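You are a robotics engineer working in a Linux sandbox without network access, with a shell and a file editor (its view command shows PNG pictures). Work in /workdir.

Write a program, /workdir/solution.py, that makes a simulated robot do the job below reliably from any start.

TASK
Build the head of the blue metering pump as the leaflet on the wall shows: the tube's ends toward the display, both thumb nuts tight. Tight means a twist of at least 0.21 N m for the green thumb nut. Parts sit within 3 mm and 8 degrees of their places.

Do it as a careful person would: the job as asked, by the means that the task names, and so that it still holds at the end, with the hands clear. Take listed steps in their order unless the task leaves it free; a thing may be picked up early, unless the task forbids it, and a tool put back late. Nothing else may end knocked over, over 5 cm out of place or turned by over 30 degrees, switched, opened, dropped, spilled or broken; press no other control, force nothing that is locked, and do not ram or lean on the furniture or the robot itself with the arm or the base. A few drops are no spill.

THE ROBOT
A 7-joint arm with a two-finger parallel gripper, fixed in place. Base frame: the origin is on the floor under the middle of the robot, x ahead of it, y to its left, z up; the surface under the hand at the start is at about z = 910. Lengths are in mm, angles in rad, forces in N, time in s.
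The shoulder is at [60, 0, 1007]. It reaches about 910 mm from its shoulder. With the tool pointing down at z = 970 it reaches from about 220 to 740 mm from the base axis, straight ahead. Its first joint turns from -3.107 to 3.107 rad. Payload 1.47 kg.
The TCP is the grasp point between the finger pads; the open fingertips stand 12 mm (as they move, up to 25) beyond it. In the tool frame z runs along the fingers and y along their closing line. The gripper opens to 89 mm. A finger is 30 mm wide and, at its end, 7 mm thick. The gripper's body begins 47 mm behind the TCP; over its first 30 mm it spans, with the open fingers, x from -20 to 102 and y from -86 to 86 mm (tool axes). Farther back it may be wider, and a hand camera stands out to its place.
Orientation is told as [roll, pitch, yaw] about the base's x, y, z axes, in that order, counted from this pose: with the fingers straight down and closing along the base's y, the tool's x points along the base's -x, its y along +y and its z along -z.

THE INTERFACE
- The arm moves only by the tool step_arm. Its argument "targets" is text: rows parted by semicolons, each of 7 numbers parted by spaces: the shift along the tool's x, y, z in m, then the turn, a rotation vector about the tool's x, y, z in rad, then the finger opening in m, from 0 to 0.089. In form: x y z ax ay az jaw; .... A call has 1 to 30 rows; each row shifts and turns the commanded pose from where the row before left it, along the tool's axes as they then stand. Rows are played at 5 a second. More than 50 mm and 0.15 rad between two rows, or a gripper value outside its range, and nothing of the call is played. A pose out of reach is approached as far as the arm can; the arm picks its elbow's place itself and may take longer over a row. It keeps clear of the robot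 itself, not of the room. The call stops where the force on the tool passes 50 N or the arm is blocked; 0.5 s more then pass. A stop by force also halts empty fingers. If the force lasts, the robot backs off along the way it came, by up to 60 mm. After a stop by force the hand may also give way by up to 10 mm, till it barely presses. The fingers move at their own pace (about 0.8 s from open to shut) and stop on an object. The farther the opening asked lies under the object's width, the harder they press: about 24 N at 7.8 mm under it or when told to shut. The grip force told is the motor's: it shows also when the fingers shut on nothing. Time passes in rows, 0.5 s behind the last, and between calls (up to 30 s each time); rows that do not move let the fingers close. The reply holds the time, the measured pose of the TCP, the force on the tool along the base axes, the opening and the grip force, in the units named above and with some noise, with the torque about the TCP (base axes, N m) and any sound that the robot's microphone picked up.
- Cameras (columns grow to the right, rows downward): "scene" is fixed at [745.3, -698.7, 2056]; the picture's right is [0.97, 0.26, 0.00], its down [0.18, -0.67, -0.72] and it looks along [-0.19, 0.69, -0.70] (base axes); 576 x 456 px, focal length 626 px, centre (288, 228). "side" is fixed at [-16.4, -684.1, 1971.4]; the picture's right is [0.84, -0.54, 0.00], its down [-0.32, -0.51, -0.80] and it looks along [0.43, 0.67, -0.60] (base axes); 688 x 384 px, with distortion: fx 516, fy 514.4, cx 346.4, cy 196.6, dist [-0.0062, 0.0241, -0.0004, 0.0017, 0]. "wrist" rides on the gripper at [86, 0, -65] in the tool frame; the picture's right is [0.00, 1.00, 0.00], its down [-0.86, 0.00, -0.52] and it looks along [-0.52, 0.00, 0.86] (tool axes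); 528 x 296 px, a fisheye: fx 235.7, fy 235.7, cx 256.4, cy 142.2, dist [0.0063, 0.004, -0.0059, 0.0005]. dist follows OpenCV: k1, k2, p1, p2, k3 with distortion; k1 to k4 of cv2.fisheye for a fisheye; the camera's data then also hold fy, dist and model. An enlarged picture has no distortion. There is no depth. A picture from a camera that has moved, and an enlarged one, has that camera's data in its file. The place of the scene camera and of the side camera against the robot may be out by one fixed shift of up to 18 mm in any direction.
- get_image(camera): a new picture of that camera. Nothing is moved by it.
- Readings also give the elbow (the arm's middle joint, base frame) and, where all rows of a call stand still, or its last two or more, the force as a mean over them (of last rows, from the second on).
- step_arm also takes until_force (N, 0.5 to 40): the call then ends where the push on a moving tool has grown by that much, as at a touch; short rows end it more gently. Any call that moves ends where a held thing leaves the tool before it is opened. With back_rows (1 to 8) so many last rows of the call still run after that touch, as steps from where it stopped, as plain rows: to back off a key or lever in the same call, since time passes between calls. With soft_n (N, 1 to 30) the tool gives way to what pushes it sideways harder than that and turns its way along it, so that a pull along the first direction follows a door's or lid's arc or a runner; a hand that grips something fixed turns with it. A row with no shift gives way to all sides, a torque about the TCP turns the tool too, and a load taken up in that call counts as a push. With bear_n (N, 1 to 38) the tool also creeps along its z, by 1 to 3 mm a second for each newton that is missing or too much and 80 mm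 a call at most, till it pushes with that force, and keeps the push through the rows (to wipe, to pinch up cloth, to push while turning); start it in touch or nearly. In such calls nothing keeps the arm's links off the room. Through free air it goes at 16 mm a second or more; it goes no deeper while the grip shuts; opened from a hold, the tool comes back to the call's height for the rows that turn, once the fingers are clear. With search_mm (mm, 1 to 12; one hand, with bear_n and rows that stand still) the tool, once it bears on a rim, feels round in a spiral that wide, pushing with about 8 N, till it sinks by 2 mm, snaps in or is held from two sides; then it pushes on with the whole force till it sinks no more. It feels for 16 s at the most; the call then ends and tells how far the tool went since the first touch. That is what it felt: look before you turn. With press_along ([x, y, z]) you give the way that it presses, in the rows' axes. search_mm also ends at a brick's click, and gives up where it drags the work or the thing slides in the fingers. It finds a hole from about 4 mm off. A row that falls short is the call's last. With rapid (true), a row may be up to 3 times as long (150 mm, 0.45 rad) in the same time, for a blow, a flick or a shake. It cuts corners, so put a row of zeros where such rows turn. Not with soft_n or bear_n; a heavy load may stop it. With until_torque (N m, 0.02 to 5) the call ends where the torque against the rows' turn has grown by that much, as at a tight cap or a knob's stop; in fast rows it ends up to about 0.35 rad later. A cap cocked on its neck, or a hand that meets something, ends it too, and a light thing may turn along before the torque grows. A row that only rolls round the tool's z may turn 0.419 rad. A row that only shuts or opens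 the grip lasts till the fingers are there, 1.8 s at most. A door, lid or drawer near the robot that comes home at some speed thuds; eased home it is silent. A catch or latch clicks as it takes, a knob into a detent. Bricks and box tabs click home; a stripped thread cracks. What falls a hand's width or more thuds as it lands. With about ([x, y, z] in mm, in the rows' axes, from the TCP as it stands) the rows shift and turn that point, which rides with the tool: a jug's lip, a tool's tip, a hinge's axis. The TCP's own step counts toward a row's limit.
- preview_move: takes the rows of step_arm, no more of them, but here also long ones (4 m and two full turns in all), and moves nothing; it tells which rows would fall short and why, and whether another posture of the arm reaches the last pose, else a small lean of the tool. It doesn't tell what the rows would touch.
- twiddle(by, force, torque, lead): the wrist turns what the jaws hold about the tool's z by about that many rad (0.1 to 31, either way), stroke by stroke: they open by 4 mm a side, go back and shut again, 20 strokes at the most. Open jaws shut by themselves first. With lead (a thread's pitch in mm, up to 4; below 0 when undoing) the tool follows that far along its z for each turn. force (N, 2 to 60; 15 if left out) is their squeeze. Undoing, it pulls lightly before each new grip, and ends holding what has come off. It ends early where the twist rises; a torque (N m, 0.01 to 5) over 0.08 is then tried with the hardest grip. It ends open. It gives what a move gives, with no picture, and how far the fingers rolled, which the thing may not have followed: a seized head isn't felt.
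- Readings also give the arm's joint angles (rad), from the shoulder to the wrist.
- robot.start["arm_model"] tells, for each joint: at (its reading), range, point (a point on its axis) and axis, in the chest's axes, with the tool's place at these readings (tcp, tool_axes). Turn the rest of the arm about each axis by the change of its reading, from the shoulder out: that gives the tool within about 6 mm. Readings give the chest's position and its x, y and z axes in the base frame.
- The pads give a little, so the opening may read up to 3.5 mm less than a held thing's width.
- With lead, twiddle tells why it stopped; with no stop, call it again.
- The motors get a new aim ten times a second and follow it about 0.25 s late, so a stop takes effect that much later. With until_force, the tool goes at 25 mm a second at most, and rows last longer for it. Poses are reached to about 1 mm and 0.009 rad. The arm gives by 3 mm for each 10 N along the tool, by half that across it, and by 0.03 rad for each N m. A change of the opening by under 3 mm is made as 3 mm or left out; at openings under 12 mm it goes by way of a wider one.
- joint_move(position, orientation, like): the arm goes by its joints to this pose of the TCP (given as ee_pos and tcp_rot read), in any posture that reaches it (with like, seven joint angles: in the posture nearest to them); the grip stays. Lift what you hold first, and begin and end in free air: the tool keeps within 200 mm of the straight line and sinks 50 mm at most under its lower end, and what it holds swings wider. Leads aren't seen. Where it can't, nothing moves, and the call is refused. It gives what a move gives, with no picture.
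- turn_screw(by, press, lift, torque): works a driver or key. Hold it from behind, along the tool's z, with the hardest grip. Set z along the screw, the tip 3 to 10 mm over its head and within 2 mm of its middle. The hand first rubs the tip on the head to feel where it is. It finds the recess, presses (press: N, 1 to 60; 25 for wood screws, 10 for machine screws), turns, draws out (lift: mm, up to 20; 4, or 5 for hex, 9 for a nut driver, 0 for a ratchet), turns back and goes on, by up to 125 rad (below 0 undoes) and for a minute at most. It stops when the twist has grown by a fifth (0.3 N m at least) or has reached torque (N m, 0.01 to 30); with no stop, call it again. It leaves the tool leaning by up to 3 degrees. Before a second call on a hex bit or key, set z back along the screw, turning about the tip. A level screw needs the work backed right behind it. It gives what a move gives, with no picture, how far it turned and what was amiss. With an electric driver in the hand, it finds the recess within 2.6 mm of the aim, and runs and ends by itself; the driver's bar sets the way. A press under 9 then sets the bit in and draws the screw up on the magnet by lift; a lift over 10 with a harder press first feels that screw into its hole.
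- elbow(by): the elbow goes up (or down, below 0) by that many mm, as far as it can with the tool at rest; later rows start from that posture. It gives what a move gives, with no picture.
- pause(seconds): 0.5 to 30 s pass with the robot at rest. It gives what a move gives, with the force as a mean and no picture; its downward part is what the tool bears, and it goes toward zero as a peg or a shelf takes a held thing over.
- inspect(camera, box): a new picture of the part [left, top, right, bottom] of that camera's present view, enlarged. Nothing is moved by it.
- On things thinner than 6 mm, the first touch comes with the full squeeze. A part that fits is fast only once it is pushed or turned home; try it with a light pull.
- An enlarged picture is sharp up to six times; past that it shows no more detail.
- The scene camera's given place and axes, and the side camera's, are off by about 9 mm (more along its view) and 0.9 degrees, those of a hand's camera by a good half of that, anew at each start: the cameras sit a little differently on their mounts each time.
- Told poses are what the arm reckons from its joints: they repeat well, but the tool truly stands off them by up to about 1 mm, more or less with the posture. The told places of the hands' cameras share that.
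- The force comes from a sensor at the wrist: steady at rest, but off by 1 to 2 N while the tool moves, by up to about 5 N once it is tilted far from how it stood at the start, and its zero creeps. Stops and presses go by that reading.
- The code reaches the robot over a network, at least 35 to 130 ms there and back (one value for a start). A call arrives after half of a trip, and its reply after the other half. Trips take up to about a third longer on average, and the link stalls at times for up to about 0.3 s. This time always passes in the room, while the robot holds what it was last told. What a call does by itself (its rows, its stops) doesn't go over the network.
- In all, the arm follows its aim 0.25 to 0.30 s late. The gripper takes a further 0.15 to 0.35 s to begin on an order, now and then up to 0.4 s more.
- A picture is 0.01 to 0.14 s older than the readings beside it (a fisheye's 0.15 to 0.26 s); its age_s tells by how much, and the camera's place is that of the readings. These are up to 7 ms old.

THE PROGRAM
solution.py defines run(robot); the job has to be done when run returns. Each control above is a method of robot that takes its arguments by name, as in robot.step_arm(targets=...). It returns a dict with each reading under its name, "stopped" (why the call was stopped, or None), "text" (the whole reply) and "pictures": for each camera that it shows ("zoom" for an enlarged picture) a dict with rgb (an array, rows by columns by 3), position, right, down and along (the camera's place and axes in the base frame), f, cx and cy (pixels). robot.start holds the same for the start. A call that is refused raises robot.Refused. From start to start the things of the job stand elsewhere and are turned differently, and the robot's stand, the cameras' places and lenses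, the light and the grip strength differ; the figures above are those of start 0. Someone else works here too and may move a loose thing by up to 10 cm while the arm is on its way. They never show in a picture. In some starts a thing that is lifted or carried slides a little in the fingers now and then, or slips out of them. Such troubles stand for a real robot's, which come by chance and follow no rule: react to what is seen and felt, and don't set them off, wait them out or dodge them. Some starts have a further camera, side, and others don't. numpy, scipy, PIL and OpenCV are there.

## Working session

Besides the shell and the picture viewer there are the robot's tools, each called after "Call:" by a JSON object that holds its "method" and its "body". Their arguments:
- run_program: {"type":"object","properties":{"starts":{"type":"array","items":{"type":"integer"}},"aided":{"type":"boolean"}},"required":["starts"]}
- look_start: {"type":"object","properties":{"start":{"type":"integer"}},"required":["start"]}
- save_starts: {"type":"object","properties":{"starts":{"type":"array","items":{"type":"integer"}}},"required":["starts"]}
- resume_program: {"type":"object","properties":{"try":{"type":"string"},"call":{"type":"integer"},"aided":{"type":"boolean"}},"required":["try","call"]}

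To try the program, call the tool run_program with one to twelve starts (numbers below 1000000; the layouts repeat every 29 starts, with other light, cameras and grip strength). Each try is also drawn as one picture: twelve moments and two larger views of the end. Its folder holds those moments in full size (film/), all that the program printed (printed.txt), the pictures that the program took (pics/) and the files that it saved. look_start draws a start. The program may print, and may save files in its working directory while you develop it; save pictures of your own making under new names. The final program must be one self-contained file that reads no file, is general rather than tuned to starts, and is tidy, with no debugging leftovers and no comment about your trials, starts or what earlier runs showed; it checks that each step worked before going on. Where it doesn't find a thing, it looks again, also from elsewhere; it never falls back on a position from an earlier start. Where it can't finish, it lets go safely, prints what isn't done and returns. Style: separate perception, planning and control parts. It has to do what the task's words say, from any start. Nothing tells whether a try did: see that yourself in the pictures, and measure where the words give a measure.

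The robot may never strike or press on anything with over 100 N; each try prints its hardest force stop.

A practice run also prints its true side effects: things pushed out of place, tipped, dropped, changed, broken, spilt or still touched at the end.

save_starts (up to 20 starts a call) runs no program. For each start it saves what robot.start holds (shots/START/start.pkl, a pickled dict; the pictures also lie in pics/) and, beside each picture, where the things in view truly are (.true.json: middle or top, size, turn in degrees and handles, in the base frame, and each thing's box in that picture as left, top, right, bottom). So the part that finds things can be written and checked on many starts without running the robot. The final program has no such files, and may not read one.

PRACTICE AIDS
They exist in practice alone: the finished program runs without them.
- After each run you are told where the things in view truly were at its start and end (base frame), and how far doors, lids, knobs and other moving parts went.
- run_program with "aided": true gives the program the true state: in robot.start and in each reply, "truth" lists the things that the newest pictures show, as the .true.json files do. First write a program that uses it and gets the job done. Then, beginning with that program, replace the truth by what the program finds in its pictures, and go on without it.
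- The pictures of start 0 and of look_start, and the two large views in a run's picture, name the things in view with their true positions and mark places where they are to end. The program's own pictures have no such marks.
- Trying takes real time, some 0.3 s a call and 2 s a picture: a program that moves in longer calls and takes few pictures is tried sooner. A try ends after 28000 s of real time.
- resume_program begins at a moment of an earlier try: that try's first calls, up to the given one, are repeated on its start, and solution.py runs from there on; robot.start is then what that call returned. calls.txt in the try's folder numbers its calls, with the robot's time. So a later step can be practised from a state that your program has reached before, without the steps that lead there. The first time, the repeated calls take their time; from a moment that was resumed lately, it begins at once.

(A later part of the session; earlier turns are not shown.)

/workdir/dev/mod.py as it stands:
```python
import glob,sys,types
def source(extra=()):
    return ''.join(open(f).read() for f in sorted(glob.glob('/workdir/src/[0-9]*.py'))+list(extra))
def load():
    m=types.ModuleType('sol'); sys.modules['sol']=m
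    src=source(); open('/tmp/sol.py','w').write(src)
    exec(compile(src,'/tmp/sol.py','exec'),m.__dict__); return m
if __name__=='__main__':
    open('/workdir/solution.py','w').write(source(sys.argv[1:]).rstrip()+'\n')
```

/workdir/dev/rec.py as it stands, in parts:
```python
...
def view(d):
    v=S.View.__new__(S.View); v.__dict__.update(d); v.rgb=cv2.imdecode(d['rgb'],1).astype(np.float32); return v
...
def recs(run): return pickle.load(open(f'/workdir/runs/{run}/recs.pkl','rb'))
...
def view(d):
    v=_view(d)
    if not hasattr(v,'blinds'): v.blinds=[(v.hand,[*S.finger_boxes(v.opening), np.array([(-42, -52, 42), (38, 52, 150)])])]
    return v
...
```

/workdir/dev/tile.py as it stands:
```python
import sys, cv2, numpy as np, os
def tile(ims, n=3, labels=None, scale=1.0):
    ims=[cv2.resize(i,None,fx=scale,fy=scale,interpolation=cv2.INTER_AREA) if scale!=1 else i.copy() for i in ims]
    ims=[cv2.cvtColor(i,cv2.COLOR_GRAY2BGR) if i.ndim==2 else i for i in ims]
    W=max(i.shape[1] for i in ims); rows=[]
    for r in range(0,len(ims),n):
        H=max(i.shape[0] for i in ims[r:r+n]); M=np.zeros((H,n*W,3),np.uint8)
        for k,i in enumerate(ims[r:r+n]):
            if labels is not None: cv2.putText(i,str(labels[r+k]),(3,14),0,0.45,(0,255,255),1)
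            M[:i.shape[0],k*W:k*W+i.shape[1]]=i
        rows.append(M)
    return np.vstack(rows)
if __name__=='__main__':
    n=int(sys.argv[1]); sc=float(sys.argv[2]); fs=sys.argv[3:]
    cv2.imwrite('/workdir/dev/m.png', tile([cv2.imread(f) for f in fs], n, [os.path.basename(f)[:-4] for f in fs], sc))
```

Call:
{"method": "run_program", "body": {"starts": [0,1,2,3,4,7,8,9,10,11,13,14]}}

```text
start 0: the program ran to its end; ended at 108 s after 83 calls; force stops 0; side effects: none; picture: runs/033_start0/film.png
truly, at the start (base frame, mm): yellow pump rotor middle [412.0, 350.0, 924.0], turned 43.0 degrees; pump roller middle [457.0, 104.0, 919.0], turned -21.0 degrees; pump roller middle [312.0, 78.0, 919.0], turned -62.0 degrees; pump roller middle [274.0, 333.0, 919.0], turned 169.0 degrees; pump roller middle [547.0, 19.0, 919.0], turned 140.0 degrees; red tube cassette middle [458.0, 492.0, 925.0], turned 81.0 degrees; clear pump cover middle [635.0, 305.0, 931.0], turned -92.0 degrees; green thumb nut middle [368.0, 218.0, 918.0], turned -67.0 degrees; green thumb nut middle [390.0, 138.0, 918.0], turned -67.0 degrees; dirty beaker middle [580.0, -90.0, 946.0], turned -30.0 degrees
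truly, at the end (base frame, mm): yellow pump rotor middle [515.0, 220.0, 992.0], turned 0.0 degrees; pump roller middle [457.0, 104.0, 919.0], turned -21.0 degrees; pump roller middle [312.0, 78.0, 919.0], turned -62.0 degrees; pump roller middle [274.0, 333.0, 919.0], turned 169.0 degrees; pump roller middle [547.0, 19.0, 919.0], turned 140.0 degrees; red tube cassette middle [458.0, 492.0, 925.0], turned 81.0 degrees; clear pump cover middle [635.0, 305.0, 931.0], turned -92.0 degrees; green thumb nut middle [368.0, 218.0, 918.0], turned -67.0 degrees; green thumb nut middle [390.0, 138.0, 918.0], turned -67.0 degrees; metering pump middle [515.0, 220.0, 971.0], turned -90.0 degrees; cover rest middle [635.0, 305.0, 919.0], turned -92.0 degrees; medium measuring cylinder middle [750.0, 180.0, 1010.0], turned -90.0 degrees; kitchen scale tare button middle [714.0, 365.0, 929.0], slid to -0.0 (shut 0.0, open 2.0); dirty beaker middle [580.0, -90.0, 946.0], turned -30.0 degrees; top wide drawer middle [472.0, 225.0, 752.0], slid to 0.0 (shut 0.0, open 420.0); reagent bottle cap middle [900.0, 160.0, 1040.0], turned -98.0 degrees
truly, parts that move: kitchen scale tare button slides from 0 (shut) to 2 (open) mm: -0 at the start, -0 to -0 on the way, -0 at the end; top wide drawer slides from 0 (shut) to 420 (open) mm: 0 at the start, 0 to 0 on the way, 0 at the end; middle wide drawer slides from 0 (shut) to 420 (open) mm: 0 at the start, 0 to 0 on the way, 0 at the end
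('rotor', 0) | DROP at [514.6 220.5 1007.7 y-0 l-0] 0.3482500479950089

start 1: the program ran to its end; ended at 107 s after 82 calls; force stops 0; side effects: pump rotor on the floor; picture: runs/033_start1/film.png
truly, at the start (base frame, mm): yellow pump rotor middle [146.0, 487.0, 924.0], turned 25.0 degrees; pump roller middle [253.0, 541.0, 919.0], turned -35.0 degrees; pump roller middle [355.0, 319.0, 919.0], turned -131.0 degrees; pump roller middle [502.0, 267.0, 919.0], turned -103.0 degrees; pump roller middle [338.0, 257.0, 919.0], turned 52.0 degrees; red tube cassette middle [240.0, 334.0, 925.0], turned -130.0 degrees; clear pump cover middle [272.0, 666.0, 931.0], turned -65.0 degrees; green thumb nut middle [470.0, 196.0, 918.0], turned 86.0 degrees; green thumb nut middle [402.0, 560.0, 918.0], turned -25.0 degrees; metering pump middle [350.0, 449.0, 971.0], turned -45.0 degrees
truly, at the end (base frame, mm): yellow pump rotor middle [-59.0, 294.0, 14.0], turned -102.0 degrees; pump roller middle [253.0, 541.0, 919.0], turned -35.0 degrees; pump roller middle [355.0, 319.0, 919.0], turned -131.0 degrees; pump roller middle [502.0, 267.0, 919.0], turned -103.0 degrees; pump roller middle [338.0, 257.0, 919.0], turned 52.0 degrees; red tube cassette middle [242.0, 334.0, 925.0], turned -132.0 degrees; clear pump cover middle [272.0, 666.0, 931.0], turned -65.0 degrees; green thumb nut middle [470.0, 196.0, 918.0], turned 86.0 degrees; green thumb nut middle [402.0, 560.0, 918.0], turned -25.0 degrees; metering pump middle [350.0, 449.0, 971.0], turned -45.0 degrees; medium measuring cylinder middle [544.0, 587.0, 1010.0], turned -45.0 degrees; cover rest middle [272.0, 666.0, 919.0], turned -65.0 degrees; kitchen scale tare button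 middle [388.0, 692.0, 929.0], slid to -0.0 (shut 0.0, open 2.0); dirty beaker middle [615.0, 276.0, 946.0], turned 15.0 degrees; top wide drawer middle [316.0, 422.0, 752.0], slid to 0.0 (shut 0.0, open 420.0); reagent bottle cap middle [665.0, 679.0, 1040.0], turned -53.0 degrees
truly, parts that move: kitchen scale tare button slides from 0 (shut) to 2 (open) mm: -0 at the start, -0 to -0 on the way, -0 at the end; top wide drawer slides from 0 (shut) to 420 (open) mm: 0 at the start, 0 to 0 on the way, 0 at the end; middle wide drawer slides from 0 (shut) to 420 (open) mm: 0 at the start, 0 to 0 on the way, 0 at the end
('rotor', 25) | DROP at [334.7 451.7 1052.9 y45 l0] 15.949728042110968

start 2: the program ran to its end; ended at 113 s after 83 calls; force stops 0; side effects: none; picture: runs/033_start2/film.png
truly, at the start (base frame, mm): yellow pump rotor middle [9.0, 507.0, 924.0], turned 171.0 degrees; pump roller middle [435.0, 364.0, 919.0], turned -136.0 degrees; pump roller middle [143.0, 499.0, 919.0], turned -78.0 degrees; pump roller middle [258.0, 418.0, 919.0], turned -86.0 degrees; pump roller middle [175.0, 322.0, 919.0], turned 44.0 degrees; red tube cassette middle [66.0, 671.0, 925.0], turned -144.0 degrees; clear pump cover middle [192.0, 752.0, 931.0], turned -72.0 degrees; green thumb nut middle [246.0, 291.0, 918.0], turned -48.0 degrees; green thumb nut middle [139.0, 430.0, 918.0], turned 96.0 degrees; dirty beaker middle [509.0, 382.0, 946.0], turned 15.0 degrees; metering pump middle [244.0, 555.0, 971.0], turned -45.0 degrees
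truly, at the end (base frame, mm): yellow pump rotor middle [199.0, 545.0, 992.0], turned 137.0 degrees; pump roller middle [435.0, 364.0, 919.0], turned -136.0 degrees; pump roller middle [143.0, 499.0, 919.0], turned -78.0 degrees; pump roller middle [258.0, 418.0, 919.0], turned -86.0 degrees; pump roller middle [175.0, 322.0, 919.0], turned 44.0 degrees; red tube cassette middle [66.0, 671.0, 925.0], turned -144.0 degrees; clear pump cover middle [192.0, 752.0, 931.0], turned -72.0 degrees; green thumb nut middle [246.0, 291.0, 918.0], turned -48.0 degrees; green thumb nut middle [139.0, 430.0, 918.0], turned 96.0 degrees; metering pump middle [244.0, 555.0, 971.0], turned -45.0 degrees; medium measuring cylinder middle [438.0, 693.0, 1010.0], turned -45.0 degrees; cover rest middle [192.0, 752.0, 919.0], turned -72.0 degrees; kitchen scale tare button middle [282.0, 798.0, 929.0], slid to -0.0 (shut 0.0, open 2.0); dirty beaker middle [509.0, 382.0, 946.0], turned 15.0 degrees; reagent bottle cap middle [558.0, 785.0, 1040.0], turned -53.0 degrees; kitchen scale middle [304.0, 898.0, 919.0], turned -45.0 degrees
truly, parts that move: kitchen scale tare button slides from 0 (shut) to 2 (open) mm: -0 at the start, -0 to -0 on the way, -0 at the end
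('rotor', 50) | DROP at [196.7 545.8 1053.4 y-45 l-0] 47.9035021068537

start 3: the program ran to its end; ended at 117 s after 85 calls; force stops 0; side effects: none; picture: runs/033_start3/film.png
truly, at the start (base frame, mm): yellow pump rotor middle [418.0, 147.0, 924.0], turned -87.0 degrees; pump roller middle [397.0, 350.0, 919.0], turned 157.0 degrees; pump roller middle [522.0, 140.0, 919.0], turned -159.0 degrees; pump roller middle [395.0, 50.0, 919.0], turned -176.0 degrees; pump roller middle [475.0, 381.0, 919.0], turned 134.0 degrees; red tube cassette middle [448.0, 482.0, 925.0], turned -28.0 degrees; clear pump cover middle [593.0, 453.0, 931.0], turned -97.0 degrees; green thumb nut middle [678.0, 117.0, 918.0], turned 9.0 degrees; green thumb nut middle [584.0, 155.0, 918.0], turned 141.0 degrees; dirty beaker middle [580.0, -40.0, 946.0], turned -30.0 degrees
truly, at the end (base frame, mm): yellow pump rotor middle [265.0, 230.0, 924.0], turned -105.0 degrees; pump roller middle [397.0, 350.0, 919.0], turned 157.0 degrees; pump roller middle [522.0, 140.0, 919.0], turned -159.0 degrees; pump roller middle [395.0, 50.0, 919.0], turned -176.0 degrees; pump roller middle [475.0, 381.0, 919.0], turned 134.0 degrees; red tube cassette middle [448.0, 482.0, 925.0], turned -28.0 degrees; clear pump cover middle [593.0, 453.0, 931.0], turned -97.0 degrees; green thumb nut middle [678.0, 117.0, 918.0], turned 9.0 degrees; green thumb nut middle [584.0, 155.0, 918.0], turned 141.0 degrees; metering pump middle [515.0, 270.0, 971.0], turned -90.0 degrees; medium measuring cylinder middle [750.0, 230.0, 1010.0], turned -90.0 degrees; cover rest middle [593.0, 453.0, 919.0], turned -97.0 degrees; kitchen scale tare button middle [714.0, 415.0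, 929.0], slid to -0.0 (shut 0.0, open 2.0); dirty beaker middle [580.0, -40.0, 946.0], turned -30.0 degrees; top wide drawer middle [472.0, 275.0, 752.0], slid to 0.0 (shut 0.0, open 420.0); reagent bottle cap middle [900.0, 210.0, 1040.0], turned -98.0 degrees
truly, parts that move: kitchen scale tare button slides from 0 (shut) to 2 (open) mm: -0 at the start, -0 to -0 on the way, -0 at the end; top wide drawer slides from 0 (shut) to 420 (open) mm: 0 at the start, 0 to 0 on the way, 0 at the end; middle wide drawer slides from 0 (shut) to 420 (open) mm: 0 at the start, 0 to 0 on the way, 0 at the end
('rotor', 85) | DROP at [465.8 205.7 1053.0 y0 l-0] 81.2869140133648

start 4: the program ran to its end; ended at 404 s after 256 calls; force stops 0; side effects: none; picture: runs/033_start4/film.png
truly, at the start (base frame, mm): yellow pump rotor middle [309.0, 296.0, 924.0], turned 25.0 degrees; pump roller middle [289.0, 380.0, 919.0], turned 73.0 degrees; pump roller middle [379.0, 101.0, 919.0], turned 178.0 degrees; pump roller middle [495.0, -9.0, 919.0], turned -100.0 degrees; pump roller middle [366.0, 165.0, 919.0], turned -168.0 degrees; red tube cassette middle [398.0, 442.0, 925.0], turned 94.0 degrees; clear pump cover middle [570.0, 411.0, 931.0], turned -79.0 degrees; green thumb nut middle [584.0, 266.0, 918.0], turned -69.0 degrees; green thumb nut middle [364.0, -50.0, 918.0], turned 111.0 degrees; metering pump middle [465.0, 220.0, 971.0], turned -90.0 degrees; dirty beaker middle [530.0, -90.0, 946.0], turned -30.0 degrees
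truly, at the end (base frame, mm): yellow pump rotor middle [466.0, 220.0, 992.0], turned -89.0 degrees; pump roller middle [466.0, 198.0, 997.0], turned 78.0 degrees; pump roller middle [466.0, 242.0, 997.0], turned -152.0 degrees; pump roller middle [444.0, 220.0, 997.0], turned -96.0 degrees; pump roller middle [488.0, 221.0, 997.0], turned 138.0 degrees; red tube cassette middle [466.0, 220.0, 1005.0], turned -90.0 degrees; clear pump cover middle [570.0, 411.0, 931.0], turned -79.0 degrees; green thumb nut middle [584.0, 266.0, 918.0], turned -69.0 degrees; green thumb nut middle [364.0, -50.0, 918.0], turned 111.0 degrees; metering pump middle [465.0, 220.0, 971.0], turned -90.0 degrees; medium measuring cylinder middle [700.0, 180.0, 1010.0], turned -90.0 degrees; cover rest middle [570.0, 411.0, 919.0], turned -79.0 degrees; kitchen scale tare button middle [664.0, 365.0, 929.0], slid to -0.0 (shut 0.0, open 2.0); dirty beaker middle [530.0, -90.0, 946.0], turned -30.0 degrees; reagent bottle cap middle [850.0, 160.0, 1040.0], turned -98.0 degrees; kitchen scale middle [750.0, 420.0, 919.0], turned -90.0 degrees
truly, parts that move: kitchen scale tare button slides from 0 (shut) to 2 (open) mm: -0 at the start, -0 to -0 on the way, -0 at the end; middle wide drawer slides from 0 (shut) to 420 (open) mm: 0 at the start, 0 to 0 on the way, 0 at the end
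('cassette', 0) | rotor: it slipped out of the fingers | roller: the hand was stopped on its way | DROP at [465.5 219.8 1043.9 y-90 l0] 0.29013700483788235

start 7: the program ran to its end; ended at 275 s after 184 calls; force stops 0; side effects: none; picture: runs/033_start7/film.png
truly, at the start (base frame, mm): yellow pump rotor middle [337.0, 421.0, 924.0], turned -147.0 degrees; pump roller middle [549.0, 82.0, 919.0], turned -166.0 degrees; pump roller middle [350.0, 113.0, 919.0], turned -87.0 degrees; pump roller middle [473.0, 137.0, 919.0], turned 104.0 degrees; pump roller middle [333.0, 152.0, 919.0], turned 137.0 degrees; red tube cassette middle [476.0, 461.0, 925.0], turned -96.0 degrees; clear pump cover middle [604.0, 438.0, 931.0], turned -77.0 degrees; green thumb nut middle [402.0, 281.0, 918.0], turned -59.0 degrees; green thumb nut middle [650.0, 217.0, 918.0], turned -106.0 degrees; metering pump middle [515.0, 270.0, 971.0], turned -90.0 degrees
truly, at the end (base frame, mm): yellow pump rotor middle [515.0, 270.0, 992.0], turned 180.0 degrees; pump roller middle [515.0, 292.0, 997.0], turned -134.0 degrees; pump roller middle [514.0, 248.0, 997.0], turned -113.0 degrees; pump roller middle [537.0, 270.0, 997.0], turned 110.0 degrees; pump roller middle [493.0, 270.0, 997.0], turned 138.0 degrees; red tube cassette middle [539.0, 289.0, 1017.0], turned -88.0 degrees; clear pump cover middle [604.0, 438.0, 931.0], turned -77.0 degrees; green thumb nut middle [402.0, 281.0, 918.0], turned -59.0 degrees; green thumb nut middle [650.0, 217.0, 918.0], turned -106.0 degrees; metering pump middle [515.0, 270.0, 971.0], turned -90.0 degrees; cover rest middle [604.0, 438.0, 919.0], turned -77.0 degrees; medium measuring cylinder middle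 [750.0, 230.0, 1010.0], turned -90.0 degrees; kitchen scale tare button middle [714.0, 415.0, 929.0], slid to -0.0 (shut 0.0, open 2.0); dirty beaker middle [580.0, -40.0, 946.0], turned -30.0 degrees; top wide drawer middle [472.0, 275.0, 752.0], slid to 0.0 (shut 0.0, open 420.0); reagent bottle cap middle [900.0, 210.0, 1040.0], turned -98.0 degrees
truly, parts that move: kitchen scale tare button slides from 0 (shut) to 2 (open) mm: -0 at the start, -0 to -0 on the way, -0 at the end; top wide drawer slides from 0 (shut) to 420 (open) mm: 0 at the start, 0 to 0 on the way, 0 at the end; middle wide drawer slides from 0 (shut) to 420 (open) mm: 0 at the start, 0 to 0 on the way, 0 at the end
('cassette', 25) | DROP at [512.0 286.0 1052.1 y-90 l-0] 16.40123675258829

start 8: the program ran to its end; ended at 252 s after 168 calls; force stops 0; side effects: none; picture: runs/033_start8/film.png
truly, at the start (base frame, mm): yellow pump rotor middle [333.0, 249.0, 924.0], turned 72.0 degrees; pump roller middle [330.0, 136.0, 919.0], turned -150.0 degrees; pump roller middle [460.0, 52.0, 919.0], turned -143.0 degrees; pump roller middle [351.0, 178.0, 919.0], turned 173.0 degrees; pump roller middle [548.0, 18.0, 919.0], turned -65.0 degrees; red tube cassette middle [473.0, 427.0, 925.0], turned 10.0 degrees; clear pump cover middle [614.0, 354.0, 931.0], turned -108.0 degrees; green thumb nut middle [611.0, -8.0, 918.0], turned 45.0 degrees; green thumb nut middle [392.0, 116.0, 918.0], turned -168.0 degrees; metering pump middle [515.0, 170.0, 971.0], turned -90.0 degrees
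truly, at the end (base frame, mm): yellow pump rotor middle [515.0, 170.0, 992.0], turned 89.0 degrees; pump roller middle [515.0, 148.0, 997.0], turned -150.0 degrees; pump roller middle [538.0, 170.0, 997.0], turned -153.0 degrees; pump roller middle [493.0, 170.0, 997.0], turned 168.0 degrees; pump roller middle [516.0, 192.0, 997.0], turned -80.0 degrees; red tube cassette middle [513.0, 232.0, 990.0], turned -106.0 degrees; clear pump cover middle [614.0, 354.0, 931.0], turned -108.0 degrees; green thumb nut middle [611.0, -8.0, 918.0], turned 45.0 degrees; green thumb nut middle [392.0, 116.0, 918.0], turned -168.0 degrees; metering pump middle [515.0, 170.0, 971.0], turned -90.0 degrees; medium measuring cylinder middle [750.0, 130.0, 1010.0], turned -90.0 degrees; cover rest middle [614.0, 354.0, 919.0], turned -108.0 degrees; kitchen scale tare button middle [714.0, 315.0, 929.0], slid to -0.0 (shut 0.0, open 2.0); dirty beaker middle [580.0, -140.0, 946.0], turned -30.0 degrees; top wide drawer middle [471.0, 175.0, 752.0], slid to 0.0 (shut 0.0, open 420.0); reagent bottle cap middle [900.0, 110.0, 1040.0], turned -98.0 degrees
truly, parts that move: kitchen scale tare button slides from 0 (shut) to 2 (open) mm: -0 at the start, -0 to -0 on the way, -0 at the end; top wide drawer slides from 0 (shut) to 420 (open) mm: 0 at the start, 0 to 0 on the way, 0 at the end; middle wide drawer slides from 0 (shut) to 420 (open) mm: 0 at the start, 0 to 0 on the way, 0 at the end
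('cassette', 50) | DROP at [491.5 212.5 1050.1 y-90 l-0] 48.56798241457816

start 9: the program ran to its end; ended at 248 s after 170 calls; force stops 0; side effects: none; picture: runs/033_start9/film.png
truly, at the start (base frame, mm): yellow pump rotor middle [302.0, 310.0, 924.0], turned 98.0 degrees; pump roller middle [382.0, -96.0, 919.0], turned -11.0 degrees; pump roller middle [314.0, 6.0, 919.0], turned 180.0 degrees; pump roller middle [403.0, 192.0, 919.0], turned -141.0 degrees; pump roller middle [357.0, 67.0, 919.0], turned -172.0 degrees; red tube cassette middle [462.0, 312.0, 925.0], turned -149.0 degrees; clear pump cover middle [594.0, 346.0, 931.0], turned -93.0 degrees; green thumb nut middle [368.0, -155.0, 918.0], turned 120.0 degrees; green thumb nut middle [334.0, -48.0, 918.0], turned 154.0 degrees; metering pump middle [515.0, 120.0, 971.0], turned -90.0 degrees; medium measuring cylinder middle [750.0, 80.0, 1010.0], turned -90.0 degrees
truly, at the end (base frame, mm): yellow pump rotor middle [515.0, 120.0, 992.0], turned 91.0 degrees; pump roller middle [516.0, 97.0, 997.0], turned -16.0 degrees; pump roller middle [493.0, 119.0, 997.0], turned -179.0 degrees; pump roller middle [537.0, 120.0, 997.0], turned 144.0 degrees; pump roller middle [515.0, 142.0, 997.0], turned -169.0 degrees; red tube cassette middle [485.0, 226.0, 964.0], turned -72.0 degrees; clear pump cover middle [594.0, 346.0, 931.0], turned -93.0 degrees; green thumb nut middle [368.0, -155.0, 918.0], turned 120.0 degrees; green thumb nut middle [334.0, -48.0, 918.0], turned 154.0 degrees; metering pump middle [515.0, 120.0, 971.0], turned -90.0 degrees; medium measuring cylinder middle [750.0, 80.0, 1010.0], turned -90.0 degrees; cover rest middle [594.0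, 346.0, 919.0], turned -93.0 degrees; kitchen scale tare button middle [714.0, 265.0, 929.0], slid to -0.0 (shut 0.0, open 2.0); dirty beaker middle [580.0, -190.0, 946.0], turned -30.0 degrees; top wide drawer middle [471.0, 125.0, 752.0], slid to 0.0 (shut 0.0, open 420.0); reagent bottle cap middle [900.0, 60.0, 1040.0], turned -98.0 degrees
truly, parts that move: kitchen scale tare button slides from 0 (shut) to 2 (open) mm: -0 at the start, -0 to -0 on the way, -0 at the end; top wide drawer slides from 0 (shut) to 420 (open) mm: 0 at the start, 0 to 0 on the way, 0 at the end; middle wide drawer slides from 0 (shut) to 420 (open) mm: 0 at the start, 0 to 0 on the way, 0 at the end
('cassette', 85) | DROP at [467.3 190.3 1051.3 y-90 l-0] 84.55647604959248

start 10: the program ran to its end; ended at 300 s after 191 calls; force stops 0; side effects: none; picture: runs/033_start10/film.png
truly, at the start (base frame, mm): yellow pump rotor middle [236.0, 372.0, 924.0], turned 145.0 degrees; pump roller middle [485.0, 58.0, 919.0], turned 71.0 degrees; pump roller middle [341.0, 88.0, 919.0], turned 92.0 degrees; pump roller middle [369.0, -42.0, 919.0], turned -126.0 degrees; pump roller middle [291.0, 97.0, 919.0], turned 170.0 degrees; red tube cassette middle [372.0, 359.0, 925.0], turned 22.0 degrees; clear pump cover middle [523.0, 383.0, 931.0], turned -90.0 degrees; green thumb nut middle [587.0, 138.0, 918.0], turned -11.0 degrees; green thumb nut middle [292.0, 189.0, 918.0], turned 176.0 degrees; metering pump middle [465.0, 170.0, 971.0], turned -90.0 degrees; cover rest middle [523.0, 383.0, 919.0], turned -90.0 degrees
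truly, at the end (base frame, mm): yellow pump rotor middle [466.0, 170.0, 992.0], turned -180.0 degrees; pump roller middle [488.0, 169.0, 997.0], turned 69.0 degrees; pump roller middle [466.0, 191.0, 997.0], turned -178.0 degrees; pump roller middle [466.0, 147.0, 997.0], turned -130.0 degrees; pump roller middle [444.0, 170.0, 997.0], turned 173.0 degrees; red tube cassette middle [467.0, 169.0, 993.0], turned -90.0 degrees; clear pump cover middle [466.0, 170.0, 1011.0], turned -90.0 degrees; green thumb nut middle [587.0, 138.0, 918.0], turned -11.0 degrees; green thumb nut middle [292.0, 189.0, 918.0], turned 176.0 degrees; metering pump middle [465.0, 170.0, 971.0], turned -90.0 degrees; medium measuring cylinder middle [700.0, 130.0, 1010.0], turned -90.0 degrees; cover rest middle [523.0, 383.0, 919.0], turned -90.0 degrees; kitchen scale tare button middle [664.0, 315.0, 929.0], slid to -0.0 (shut 0.0, open 2.0); dirty beaker middle [530.0, -140.0, 946.0], turned -30.0 degrees; reagent bottle cap middle [850.0, 110.0, 1040.0], turned -98.0 degrees; kitchen scale middle [750.0, 370.0, 919.0], turned -90.0 degrees
truly, parts that move: kitchen scale tare button slides from 0 (shut) to 2 (open) mm: -0 at the start, -0 to -0 on the way, -0 at the end
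('cover', 0) | DROP at [466.8 169.0 1045.4 y-90 l-0] 0.5103846873380798

start 11: the program ran to its end; ended at 298 s after 189 calls; force stops 0; side effects: none; picture: runs/033_start11/film.png
truly, at the start (base frame, mm): yellow pump rotor middle [318.0, 333.0, 924.0], turned -162.0 degrees; pump roller middle [363.0, 94.0, 919.0], turned -23.0 degrees; pump roller middle [394.0, 145.0, 919.0], turned -21.0 degrees; pump roller middle [454.0, 102.0, 919.0], turned -55.0 degrees; pump roller middle [480.0, -18.0, 919.0], turned -19.0 degrees; red tube cassette middle [463.0, 389.0, 925.0], turned 83.0 degrees; clear pump cover middle [611.0, 436.0, 931.0], turned -94.0 degrees; green thumb nut middle [505.0, 100.0, 918.0], turned 22.0 degrees; green thumb nut middle [409.0, -3.0, 918.0], turned -66.0 degrees; metering pump middle [515.0, 220.0, 971.0], turned -90.0 degrees; cover rest middle [611.0, 436.0, 919.0], turned -94.0 degrees; medium measuring cylinder middle [750.0, 180.0, 1010.0], turned -90.0 degrees
truly, at the end (base frame, mm): yellow pump rotor middle [515.0, 220.0, 992.0], turned 180.0 degrees; pump roller middle [493.0, 220.0, 997.0], turned -19.0 degrees; pump roller middle [515.0, 242.0, 997.0], turned 14.0 degrees; pump roller middle [537.0, 219.0, 997.0], turned -50.0 degrees; pump roller middle [515.0, 198.0, 997.0], turned -13.0 degrees; red tube cassette middle [516.0, 220.0, 993.0], turned -89.0 degrees; clear pump cover middle [527.0, 232.0, 1025.0], turned -100.0 degrees; green thumb nut middle [505.0, 100.0, 918.0], turned 22.0 degrees; green thumb nut middle [409.0, -3.0, 918.0], turned -66.0 degrees; metering pump middle [515.0, 220.0, 971.0], turned -90.0 degrees; medium measuring cylinder middle [750.0, 180.0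, 1010.0], turned -90.0 degrees; cover rest middle [611.0, 436.0, 919.0], turned -94.0 degrees; kitchen scale tare button middle [714.0, 365.0, 929.0], slid to -0.0 (shut 0.0, open 2.0); dirty beaker middle [580.0, -90.0, 946.0], turned -30.0 degrees; reagent bottle cap middle [900.0, 160.0, 1040.0], turned -98.0 degrees; kitchen scale middle [800.0, 420.0, 919.0], turned -90.0 degrees
truly, parts that move: kitchen scale tare button slides from 0 (shut) to 2 (open) mm: -0 at the start, -0 to -0 on the way, -0 at the end
('cover', 25) | DROP at [521.3 235.6 1049.4 y90 l0] 16.722559958035614

start 13: the program ran to its end; ended at 289 s after 190 calls; force stops 0; side effects: none; picture: runs/033_start13/film.png
truly, at the start (base frame, mm): yellow pump rotor middle [277.0, 109.0, 924.0], turned -106.0 degrees; pump roller middle [404.0, 76.0, 919.0], turned -127.0 degrees; pump roller middle [351.0, 282.0, 919.0], turned -109.0 degrees; pump roller middle [268.0, 240.0, 919.0], turned 165.0 degrees; pump roller middle [371.0, -18.0, 919.0], turned 8.0 degrees; red tube cassette middle [325.0, 446.0, 925.0], turned -3.0 degrees; clear pump cover middle [557.0, 433.0, 931.0], turned -82.0 degrees; green thumb nut middle [610.0, 295.0, 918.0], turned 59.0 degrees; green thumb nut middle [318.0, -30.0, 918.0], turned -39.0 degrees; metering pump middle [465.0, 220.0, 971.0], turned -90.0 degrees; dirty beaker middle [530.0, -90.0, 946.0], turned -30.0 degrees
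truly, at the end (base frame, mm): yellow pump rotor middle [465.0, 220.0, 992.0], turned -90.0 degrees; pump roller middle [465.0, 242.0, 997.0], turned -130.0 degrees; pump roller middle [487.0, 220.0, 997.0], turned -165.0 degrees; pump roller middle [443.0, 220.0, 997.0], turned 165.0 degrees; pump roller middle [465.0, 199.0, 997.0], turned 71.0 degrees; red tube cassette middle [466.0, 220.0, 993.0], turned -90.0 degrees; clear pump cover middle [571.0, 348.0, 917.0], turned -4.0 degrees; green thumb nut middle [610.0, 303.0, 921.0], turned 156.0 degrees; green thumb nut middle [318.0, -30.0, 918.0], turned -39.0 degrees; metering pump middle [465.0, 220.0, 971.0], turned -90.0 degrees; medium measuring cylinder middle [700.0, 180.0, 1010.0], turned -90.0 degrees; cover rest middle [557.0, 433.0, 919.0], turned -82.0 degrees; kitchen scale tare button middle [664.0, 365.0, 929.0], slid to -0.0 (shut 0.0, open 2.0); dirty beaker middle [530.0, -90.0, 946.0], turned -30.0 degrees; reagent bottle cap middle [850.0, 160.0, 1040.0], turned -98.0 degrees; kitchen scale middle [750.0, 420.0, 919.0], turned -90.0 degrees
truly, parts that move: kitchen scale tare button slides from 0 (shut) to 2 (open) mm: -0 at the start, -0 to -0 on the way, -0 at the end
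('cover', 50) | DROP at [484.5 264.0 1058.7 y-90 l-0] 48.62651844600914

start 14: the program ran to its end; ended at 297 s after 189 calls; force stops 0; side effects: none; picture: runs/033_start14/film.png
truly, at the start (base frame, mm): yellow pump rotor middle [385.0, 332.0, 924.0], turned -137.0 degrees; pump roller middle [332.0, -20.0, 919.0], turned -141.0 degrees; pump roller middle [368.0, -72.0, 919.0], turned 53.0 degrees; pump roller middle [511.0, -180.0, 919.0], turned -33.0 degrees; pump roller middle [334.0, 33.0, 919.0], turned -11.0 degrees; red tube cassette middle [331.0, 143.0, 925.0], turned 84.0 degrees; clear pump cover middle [597.0, 323.0, 931.0], turned -78.0 degrees; green thumb nut middle [752.0, 8.0, 918.0], turned 87.0 degrees; green thumb nut middle [674.0, -48.0, 918.0], turned -134.0 degrees; dirty beaker middle [580.0, -190.0, 946.0], turned -30.0 degrees
truly, at the end (base frame, mm): yellow pump rotor middle [515.0, 120.0, 992.0], turned -90.0 degrees; pump roller middle [515.0, 142.0, 997.0], turned 162.0 degrees; pump roller middle [493.0, 120.0, 997.0], turned 50.0 degrees; pump roller middle [515.0, 98.0, 997.0], turned -89.0 degrees; pump roller middle [537.0, 120.0, 997.0], turned -15.0 degrees; red tube cassette middle [516.0, 119.0, 993.0], turned -90.0 degrees; clear pump cover middle [482.0, 314.0, 913.0], turned 107.0 degrees; green thumb nut middle [752.0, 8.0, 918.0], turned 87.0 degrees; green thumb nut middle [674.0, -48.0, 918.0], turned -134.0 degrees; metering pump middle [515.0, 120.0, 971.0], turned -90.0 degrees; medium measuring cylinder middle [750.0, 80.0, 1010.0], turned -90.0 degrees; cover rest middle [597.0, 323.0, 919.0], turned -78.0 degrees; kitchen scale tare button middle [714.0, 265.0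, 929.0], slid to -0.0 (shut 0.0, open 2.0); dirty beaker middle [580.0, -190.0, 946.0], turned -30.0 degrees; top wide drawer middle [472.0, 125.0, 752.0], slid to 0.0 (shut 0.0, open 420.0); reagent bottle cap middle [900.0, 60.0, 1040.0], turned -98.0 degrees
truly, parts that move: kitchen scale tare button slides from 0 (shut) to 2 (open) mm: -0 at the start, -0 to -0 on the way, -0 at the end; top wide drawer slides from 0 (shut) to 420 (open) mm: 0 at the start, 0 to 0 on the way, 0 at the end; middle wide drawer slides from 0 (shut) to 420 (open) mm: 0 at the start, 0 to 0 on the way, 0 at the end
('cover', 85) | DROP at [545.9 194.1 1048.6 y-90 l0] 80.89910594252959
```

```bash
cd /workdir/dev && cat > t23.py <<'EOF'
from rec import *
ims=[]
for k in (2,4,7,8,9,11,13,14):
    R=recs(f'033_start{k}'); r=[r for r in R if r[1]=='fallen'][0]
    if k<13: vs=[view(r[2][i]) for i in (0,3,7)] ; ims+=[cv2.resize(v.rgb[...,::-1],(220,220),interpolation=cv2.INTER_AREA) for v in vs]
    else:
        s=[x for x in R if x[1]=='survey'][-1]; ims+=[cv2.resize(view(s[2][i]).rgb[:,116:412,::-1],(220,220),interpolation=cv2.INTER_AREA) for i in (5,6,7)]
cv2.imwrite('m.png',np.vstack([np.hstack(ims[i:i+6]) for i in range(0,len(ims),6)]))
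EOF
python3 t23.py; for k in 2 3 13 14; do grep map_bench ../runs/033_start$k/log.txt | tail -1 | cut -c1-210; done; sed -n '/slipped/,/install roller/p' ../runs/033_start4/log.txt | grep -v "calibrate\|fit: plate" | cut -c1-170 | head -5;  grep -B8 "was stopped" ../runs/033_start4/log.txt | cut -c1-190; grep "left the" ../runs/033_start*/log.txt | cut -c1-190
```

```text
  #83 map_bench: pump [243.7 555.3 977.8 y45 l-0] cov[193.1 750.9 931.0 y-73 l0]; cas[65.5 670.5 924.8 y-143 l0]; thu[246.2 291.0 917.8 y0 l0]; thu[138.8 429.9 917.8 y0 l0]; rol[174.8 321.4 918.8 y-0 l-0]; rol[
  #85 map_bench: pump [517.0 269.3 977.2 y-0 l-0] cov[595.1 452.7 930.5 y84 l0]; cas[449.7 481.7 924.3 y-28 l-0]; rot[268.2 229.4 923.2 y-14 l0]; thu[680.2 116.4 917.2 y-0 l-0]; thu[585.6 154.3 917.2 y0 l-0]; r
  #190 map_bench: pump [464.7 219.6 978.3 y-0 l-0] cov[570.9 347.4 913.3 y-4 l-0]; thu[317.6 -30.4 918.3 y-0 l0]; thu[610.4 302.6 921.8 y106 l45]
  #189 map_bench: pump [515.1 119.6 977.9 y-0 l-0] cov[481.7 314.7 913.1 y-73 l-0]; thu[674.4 -48.1 917.8 y0 l0]; thu[751.6 8.3 917.8 y-0 l0]
rotor: it slipped out of the fingers
#46 t=72.1 let_go  at [365.5 268.0 1016.2 y-120 l-0]
#47 t=74.3 survey  at [365.8 267.8 1210.7 y-120 l-0]
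  #82 map_bench: pump [465.5 219.6 976.7 y-0 l-0] cov[570.0 410.4 930.0 y-79 l0]; cas[398.9 442.6 923.8 y94 l-0]; rot[332.9 280.4 922.7 y6 l0]; thu[364.6 -49.7 916.7 y-0 
#82 t=110.3 install rotor at [444.1 207.7 1123.4 y-43 l-0]
  #102 identify: roller off=[ 0.17 -0.55] at [366.02 165.17 917.77] tilt=0 agree=1.00
  #105 refine: roller off=[-0.29 -0.2   0.12] agree=0.86
#106 t=166.1 insert roller at [365.8 164.6 942.4 y-0 l-0]
  #108 fit: plate change=[-0.65  0.16  0.12] -0.09 n=95 agree=0.99
  #109 find_in_hand: roller change=[ 0.84 -0.66  0.03] [-0.  -0.2  0. ] agree=0.86
  #116 refine: roller off=[-0.08 -0.12 -0.01] agree=0.85
#116 t=181.1 install roller at [487.5 221.1 1082.4 y-60 l0]
  #117 plan_transfer: hand=[378.7 101.0 942.0 y60 l-0] wind=-2.40 head=406 room=15.0 seat=[465.5 241.8 1020.4 y90 l0]
roller: the hand was stopped on its way
../runs/033_start4/log.txt:  #46 t=72.1 step  STOP=stopped in row 9: the held thing left the tool  [365.5, 268.0, 1016.2] w=44.1 F=[-0.1, -0.1, 0.1][ WARN:0@0.552] global loadsave.cpp:1063 imwrite_ Unsupported depth image for selected encoder is fallbacked to CV_8U.
```

View /workdir/dev/m.png

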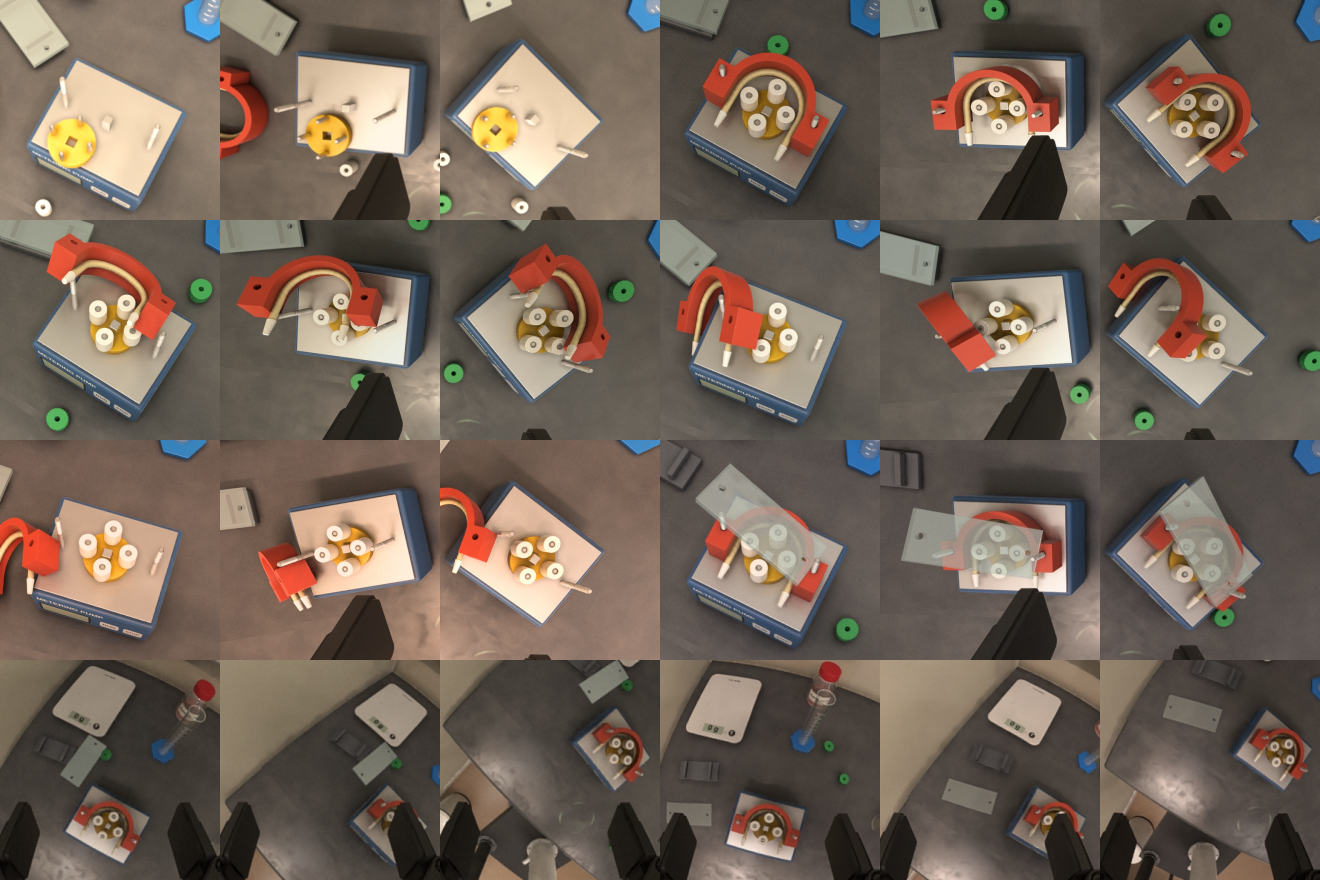

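```bash
cd /workdir/runs && cat > ../dev/jl.py <<'EOF'
import sys,re
run,a,b=sys.argv[1],int(sys.argv[2]),int(sys.argv[3])
for l in open(f'/workdir/runs/{run}/joints.txt'):
    g=re.findall(r'\[[^\]]*\]',l); n=int(l.split()[0])
    if a<=n<=b: print(n,l.split()[1],g[0],g[1],g[2],g[3],l.split(g[3])[-1].strip()[:150])
EOF
python3 ../dev/jl.py 033_start4 115 122; grep -h " 3.06[0-9]*\] \[\|-3.0[0-9]*\] \[[-0-9., ]*\] [0-9]" 032_start{33,14}/joints.txt | cut -c1-170 | head -8; grep -h " elbo " 032_start*/joints.txt | cut -c1-150 | head -8
```

```text
115 step [487.5, 221.1, 1082.4] [0.0, 0.005, -1.043] [-0.454, 0.017, 0.939, 1.696, -0.01, 1.435, -1.613] [111.0, 22.2, 1299.0] 26.7
117 step [487.5, 221.0, 1082.3] [0.0, 0.005, -1.043] [-0.454, 0.019, 0.939, 1.696, -0.01, 1.435, -1.613] [111.0, 22.2, 1299.0] 30.9
118 step [397.3, 121.6, 1073.8] [-0.004, 0.003, 1.763] [-0.981, -0.829, 0.869, 2.089, 0.599, 1.644, 1.126] [-14.0, 183.0, 1230.0] 30.9
119 step [383.8, 107.3, 1073.9] [0.0, -0.002, 1.26] [-0.965, -0.862, 0.819, 2.133, 0.592, 1.665, 1.585] [-22.1, 185.9, 1224.9] 30.9  out of reach, approached as far as the arm can: row 5 (row 5: the arm would meet the robot's body; short by 4.0 mm and 0.105 rad)
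120 step [383.8, 108.2, 1209.9] [0.0, -0.002, 1.262] [-1.054, -0.656, 0.768, 1.641, 0.478, 1.963, 1.674] [18.2, 147.9, 1261.8] 30.9
121 elbo [384.2, 108.4, 1209.8] [0.002, -0.002, 1.262] [-0.255, -0.382, 0.4, 1.67, 0.152, 1.826, 2.037] [2.9, 36.0, 1296.9] 30.9  out of reach, approached as far as the arm can: row 1
122 step [351.1, 157.4, 1236.9] [0.002, 0.599, -2.642] [0.492, -0.846, 0.002, 2.175, 0.003, 1.215, -0.005] [-103.0, -87.0, 1239.9] 88.8
13 step [378.6, -23.4, 1235.7] [0.002, 0.248, 3.068] [0.155, -0.593, -0.122, 1.852, -0.099, 1.634, 0.101] [-58.1, -25.1, 1279.2] 88.8 
231 twid [464.2, 166.7, 1044.5] [0.014, 0.002, 0.032] [-1.091, -0.559, 1.175, 1.948, 0.529, 1.452, 3.061] [38.9, 144.9, 1266.0] 41.7 
459 twid [515.1, 67.9, 1047.7] [0.003, -0.007, -0.217] [-1.478, -0.576, 1.29, 1.859, 0.559, 1.47, 3.061] [96.1, 152.0, 1261.0] 41.4 
2 elbo [310.8, 78.1, 1271.8] [0.002, 0.0, 0.001] [0.798, -0.489, -0.265, 1.55, -0.138, 2.061, -2.644] [5.1, -76.1, 1289.1] 88.7  out of reach, approac
161 elbo [465.0, 220.6, 1070.3] [0.002, 0.005, -1.559] [-1.391, 0.178, 1.988, 1.815, -0.162, 1.396, -0.951] [113.0, -22.0, 1299.1] 40.0  out of reach,
187 elbo [464.8, 166.6, 1075.1] [0.0, 0.004, 1.024] [-0.766, -0.288, 1.005, 1.874, 0.243, 1.431, 2.302] [49.9, 71.1, 1296.0] 41.1  out of reach, appro
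233 elbo [405.5, -59.0, 1209.7] [0.0, 0.15, 1.569] [-0.599, -0.37, 0.382, 1.682, -0.01, 1.77, 1.332] [21.0, 49.9, 1298.1] 30.4  out of reach, approach
420 elbo [511.0, 56.7, 1087.1] [0.0, -0.016, 1.569] [-0.986, -0.164, 1.011, 1.785, 0.155, 1.445, 1.573] [86.0, 41.9, 1301.0] 67.6  out of reach, appro
439 elbo [515.1, 120.1, 1074.4] [0.0, 0.005, -1.569] [-1.482, 0.141, 1.824, 1.765, -0.133, 1.412, -1.208] [112.8, -24.1, 1298.8] 39.9  out of reach, a
134 elbo [514.2, 241.8, 1082.1] [-0.002, 0.0, -1.569] [-0.508, 0.276, 1.169, 1.548, -0.251, 1.487, -0.904] [169.8, -5.9, 1282.9] 30.7  out of reach, a
39 elbo [334.4, 422.8, 1121.6] [0.004, 0.002, -0.246] [0.257, 0.155, 0.824, 1.464, -0.112, 1.567, -1.82] [128.1, 58.0, 1291.1] 65.9  out of reach, app
```

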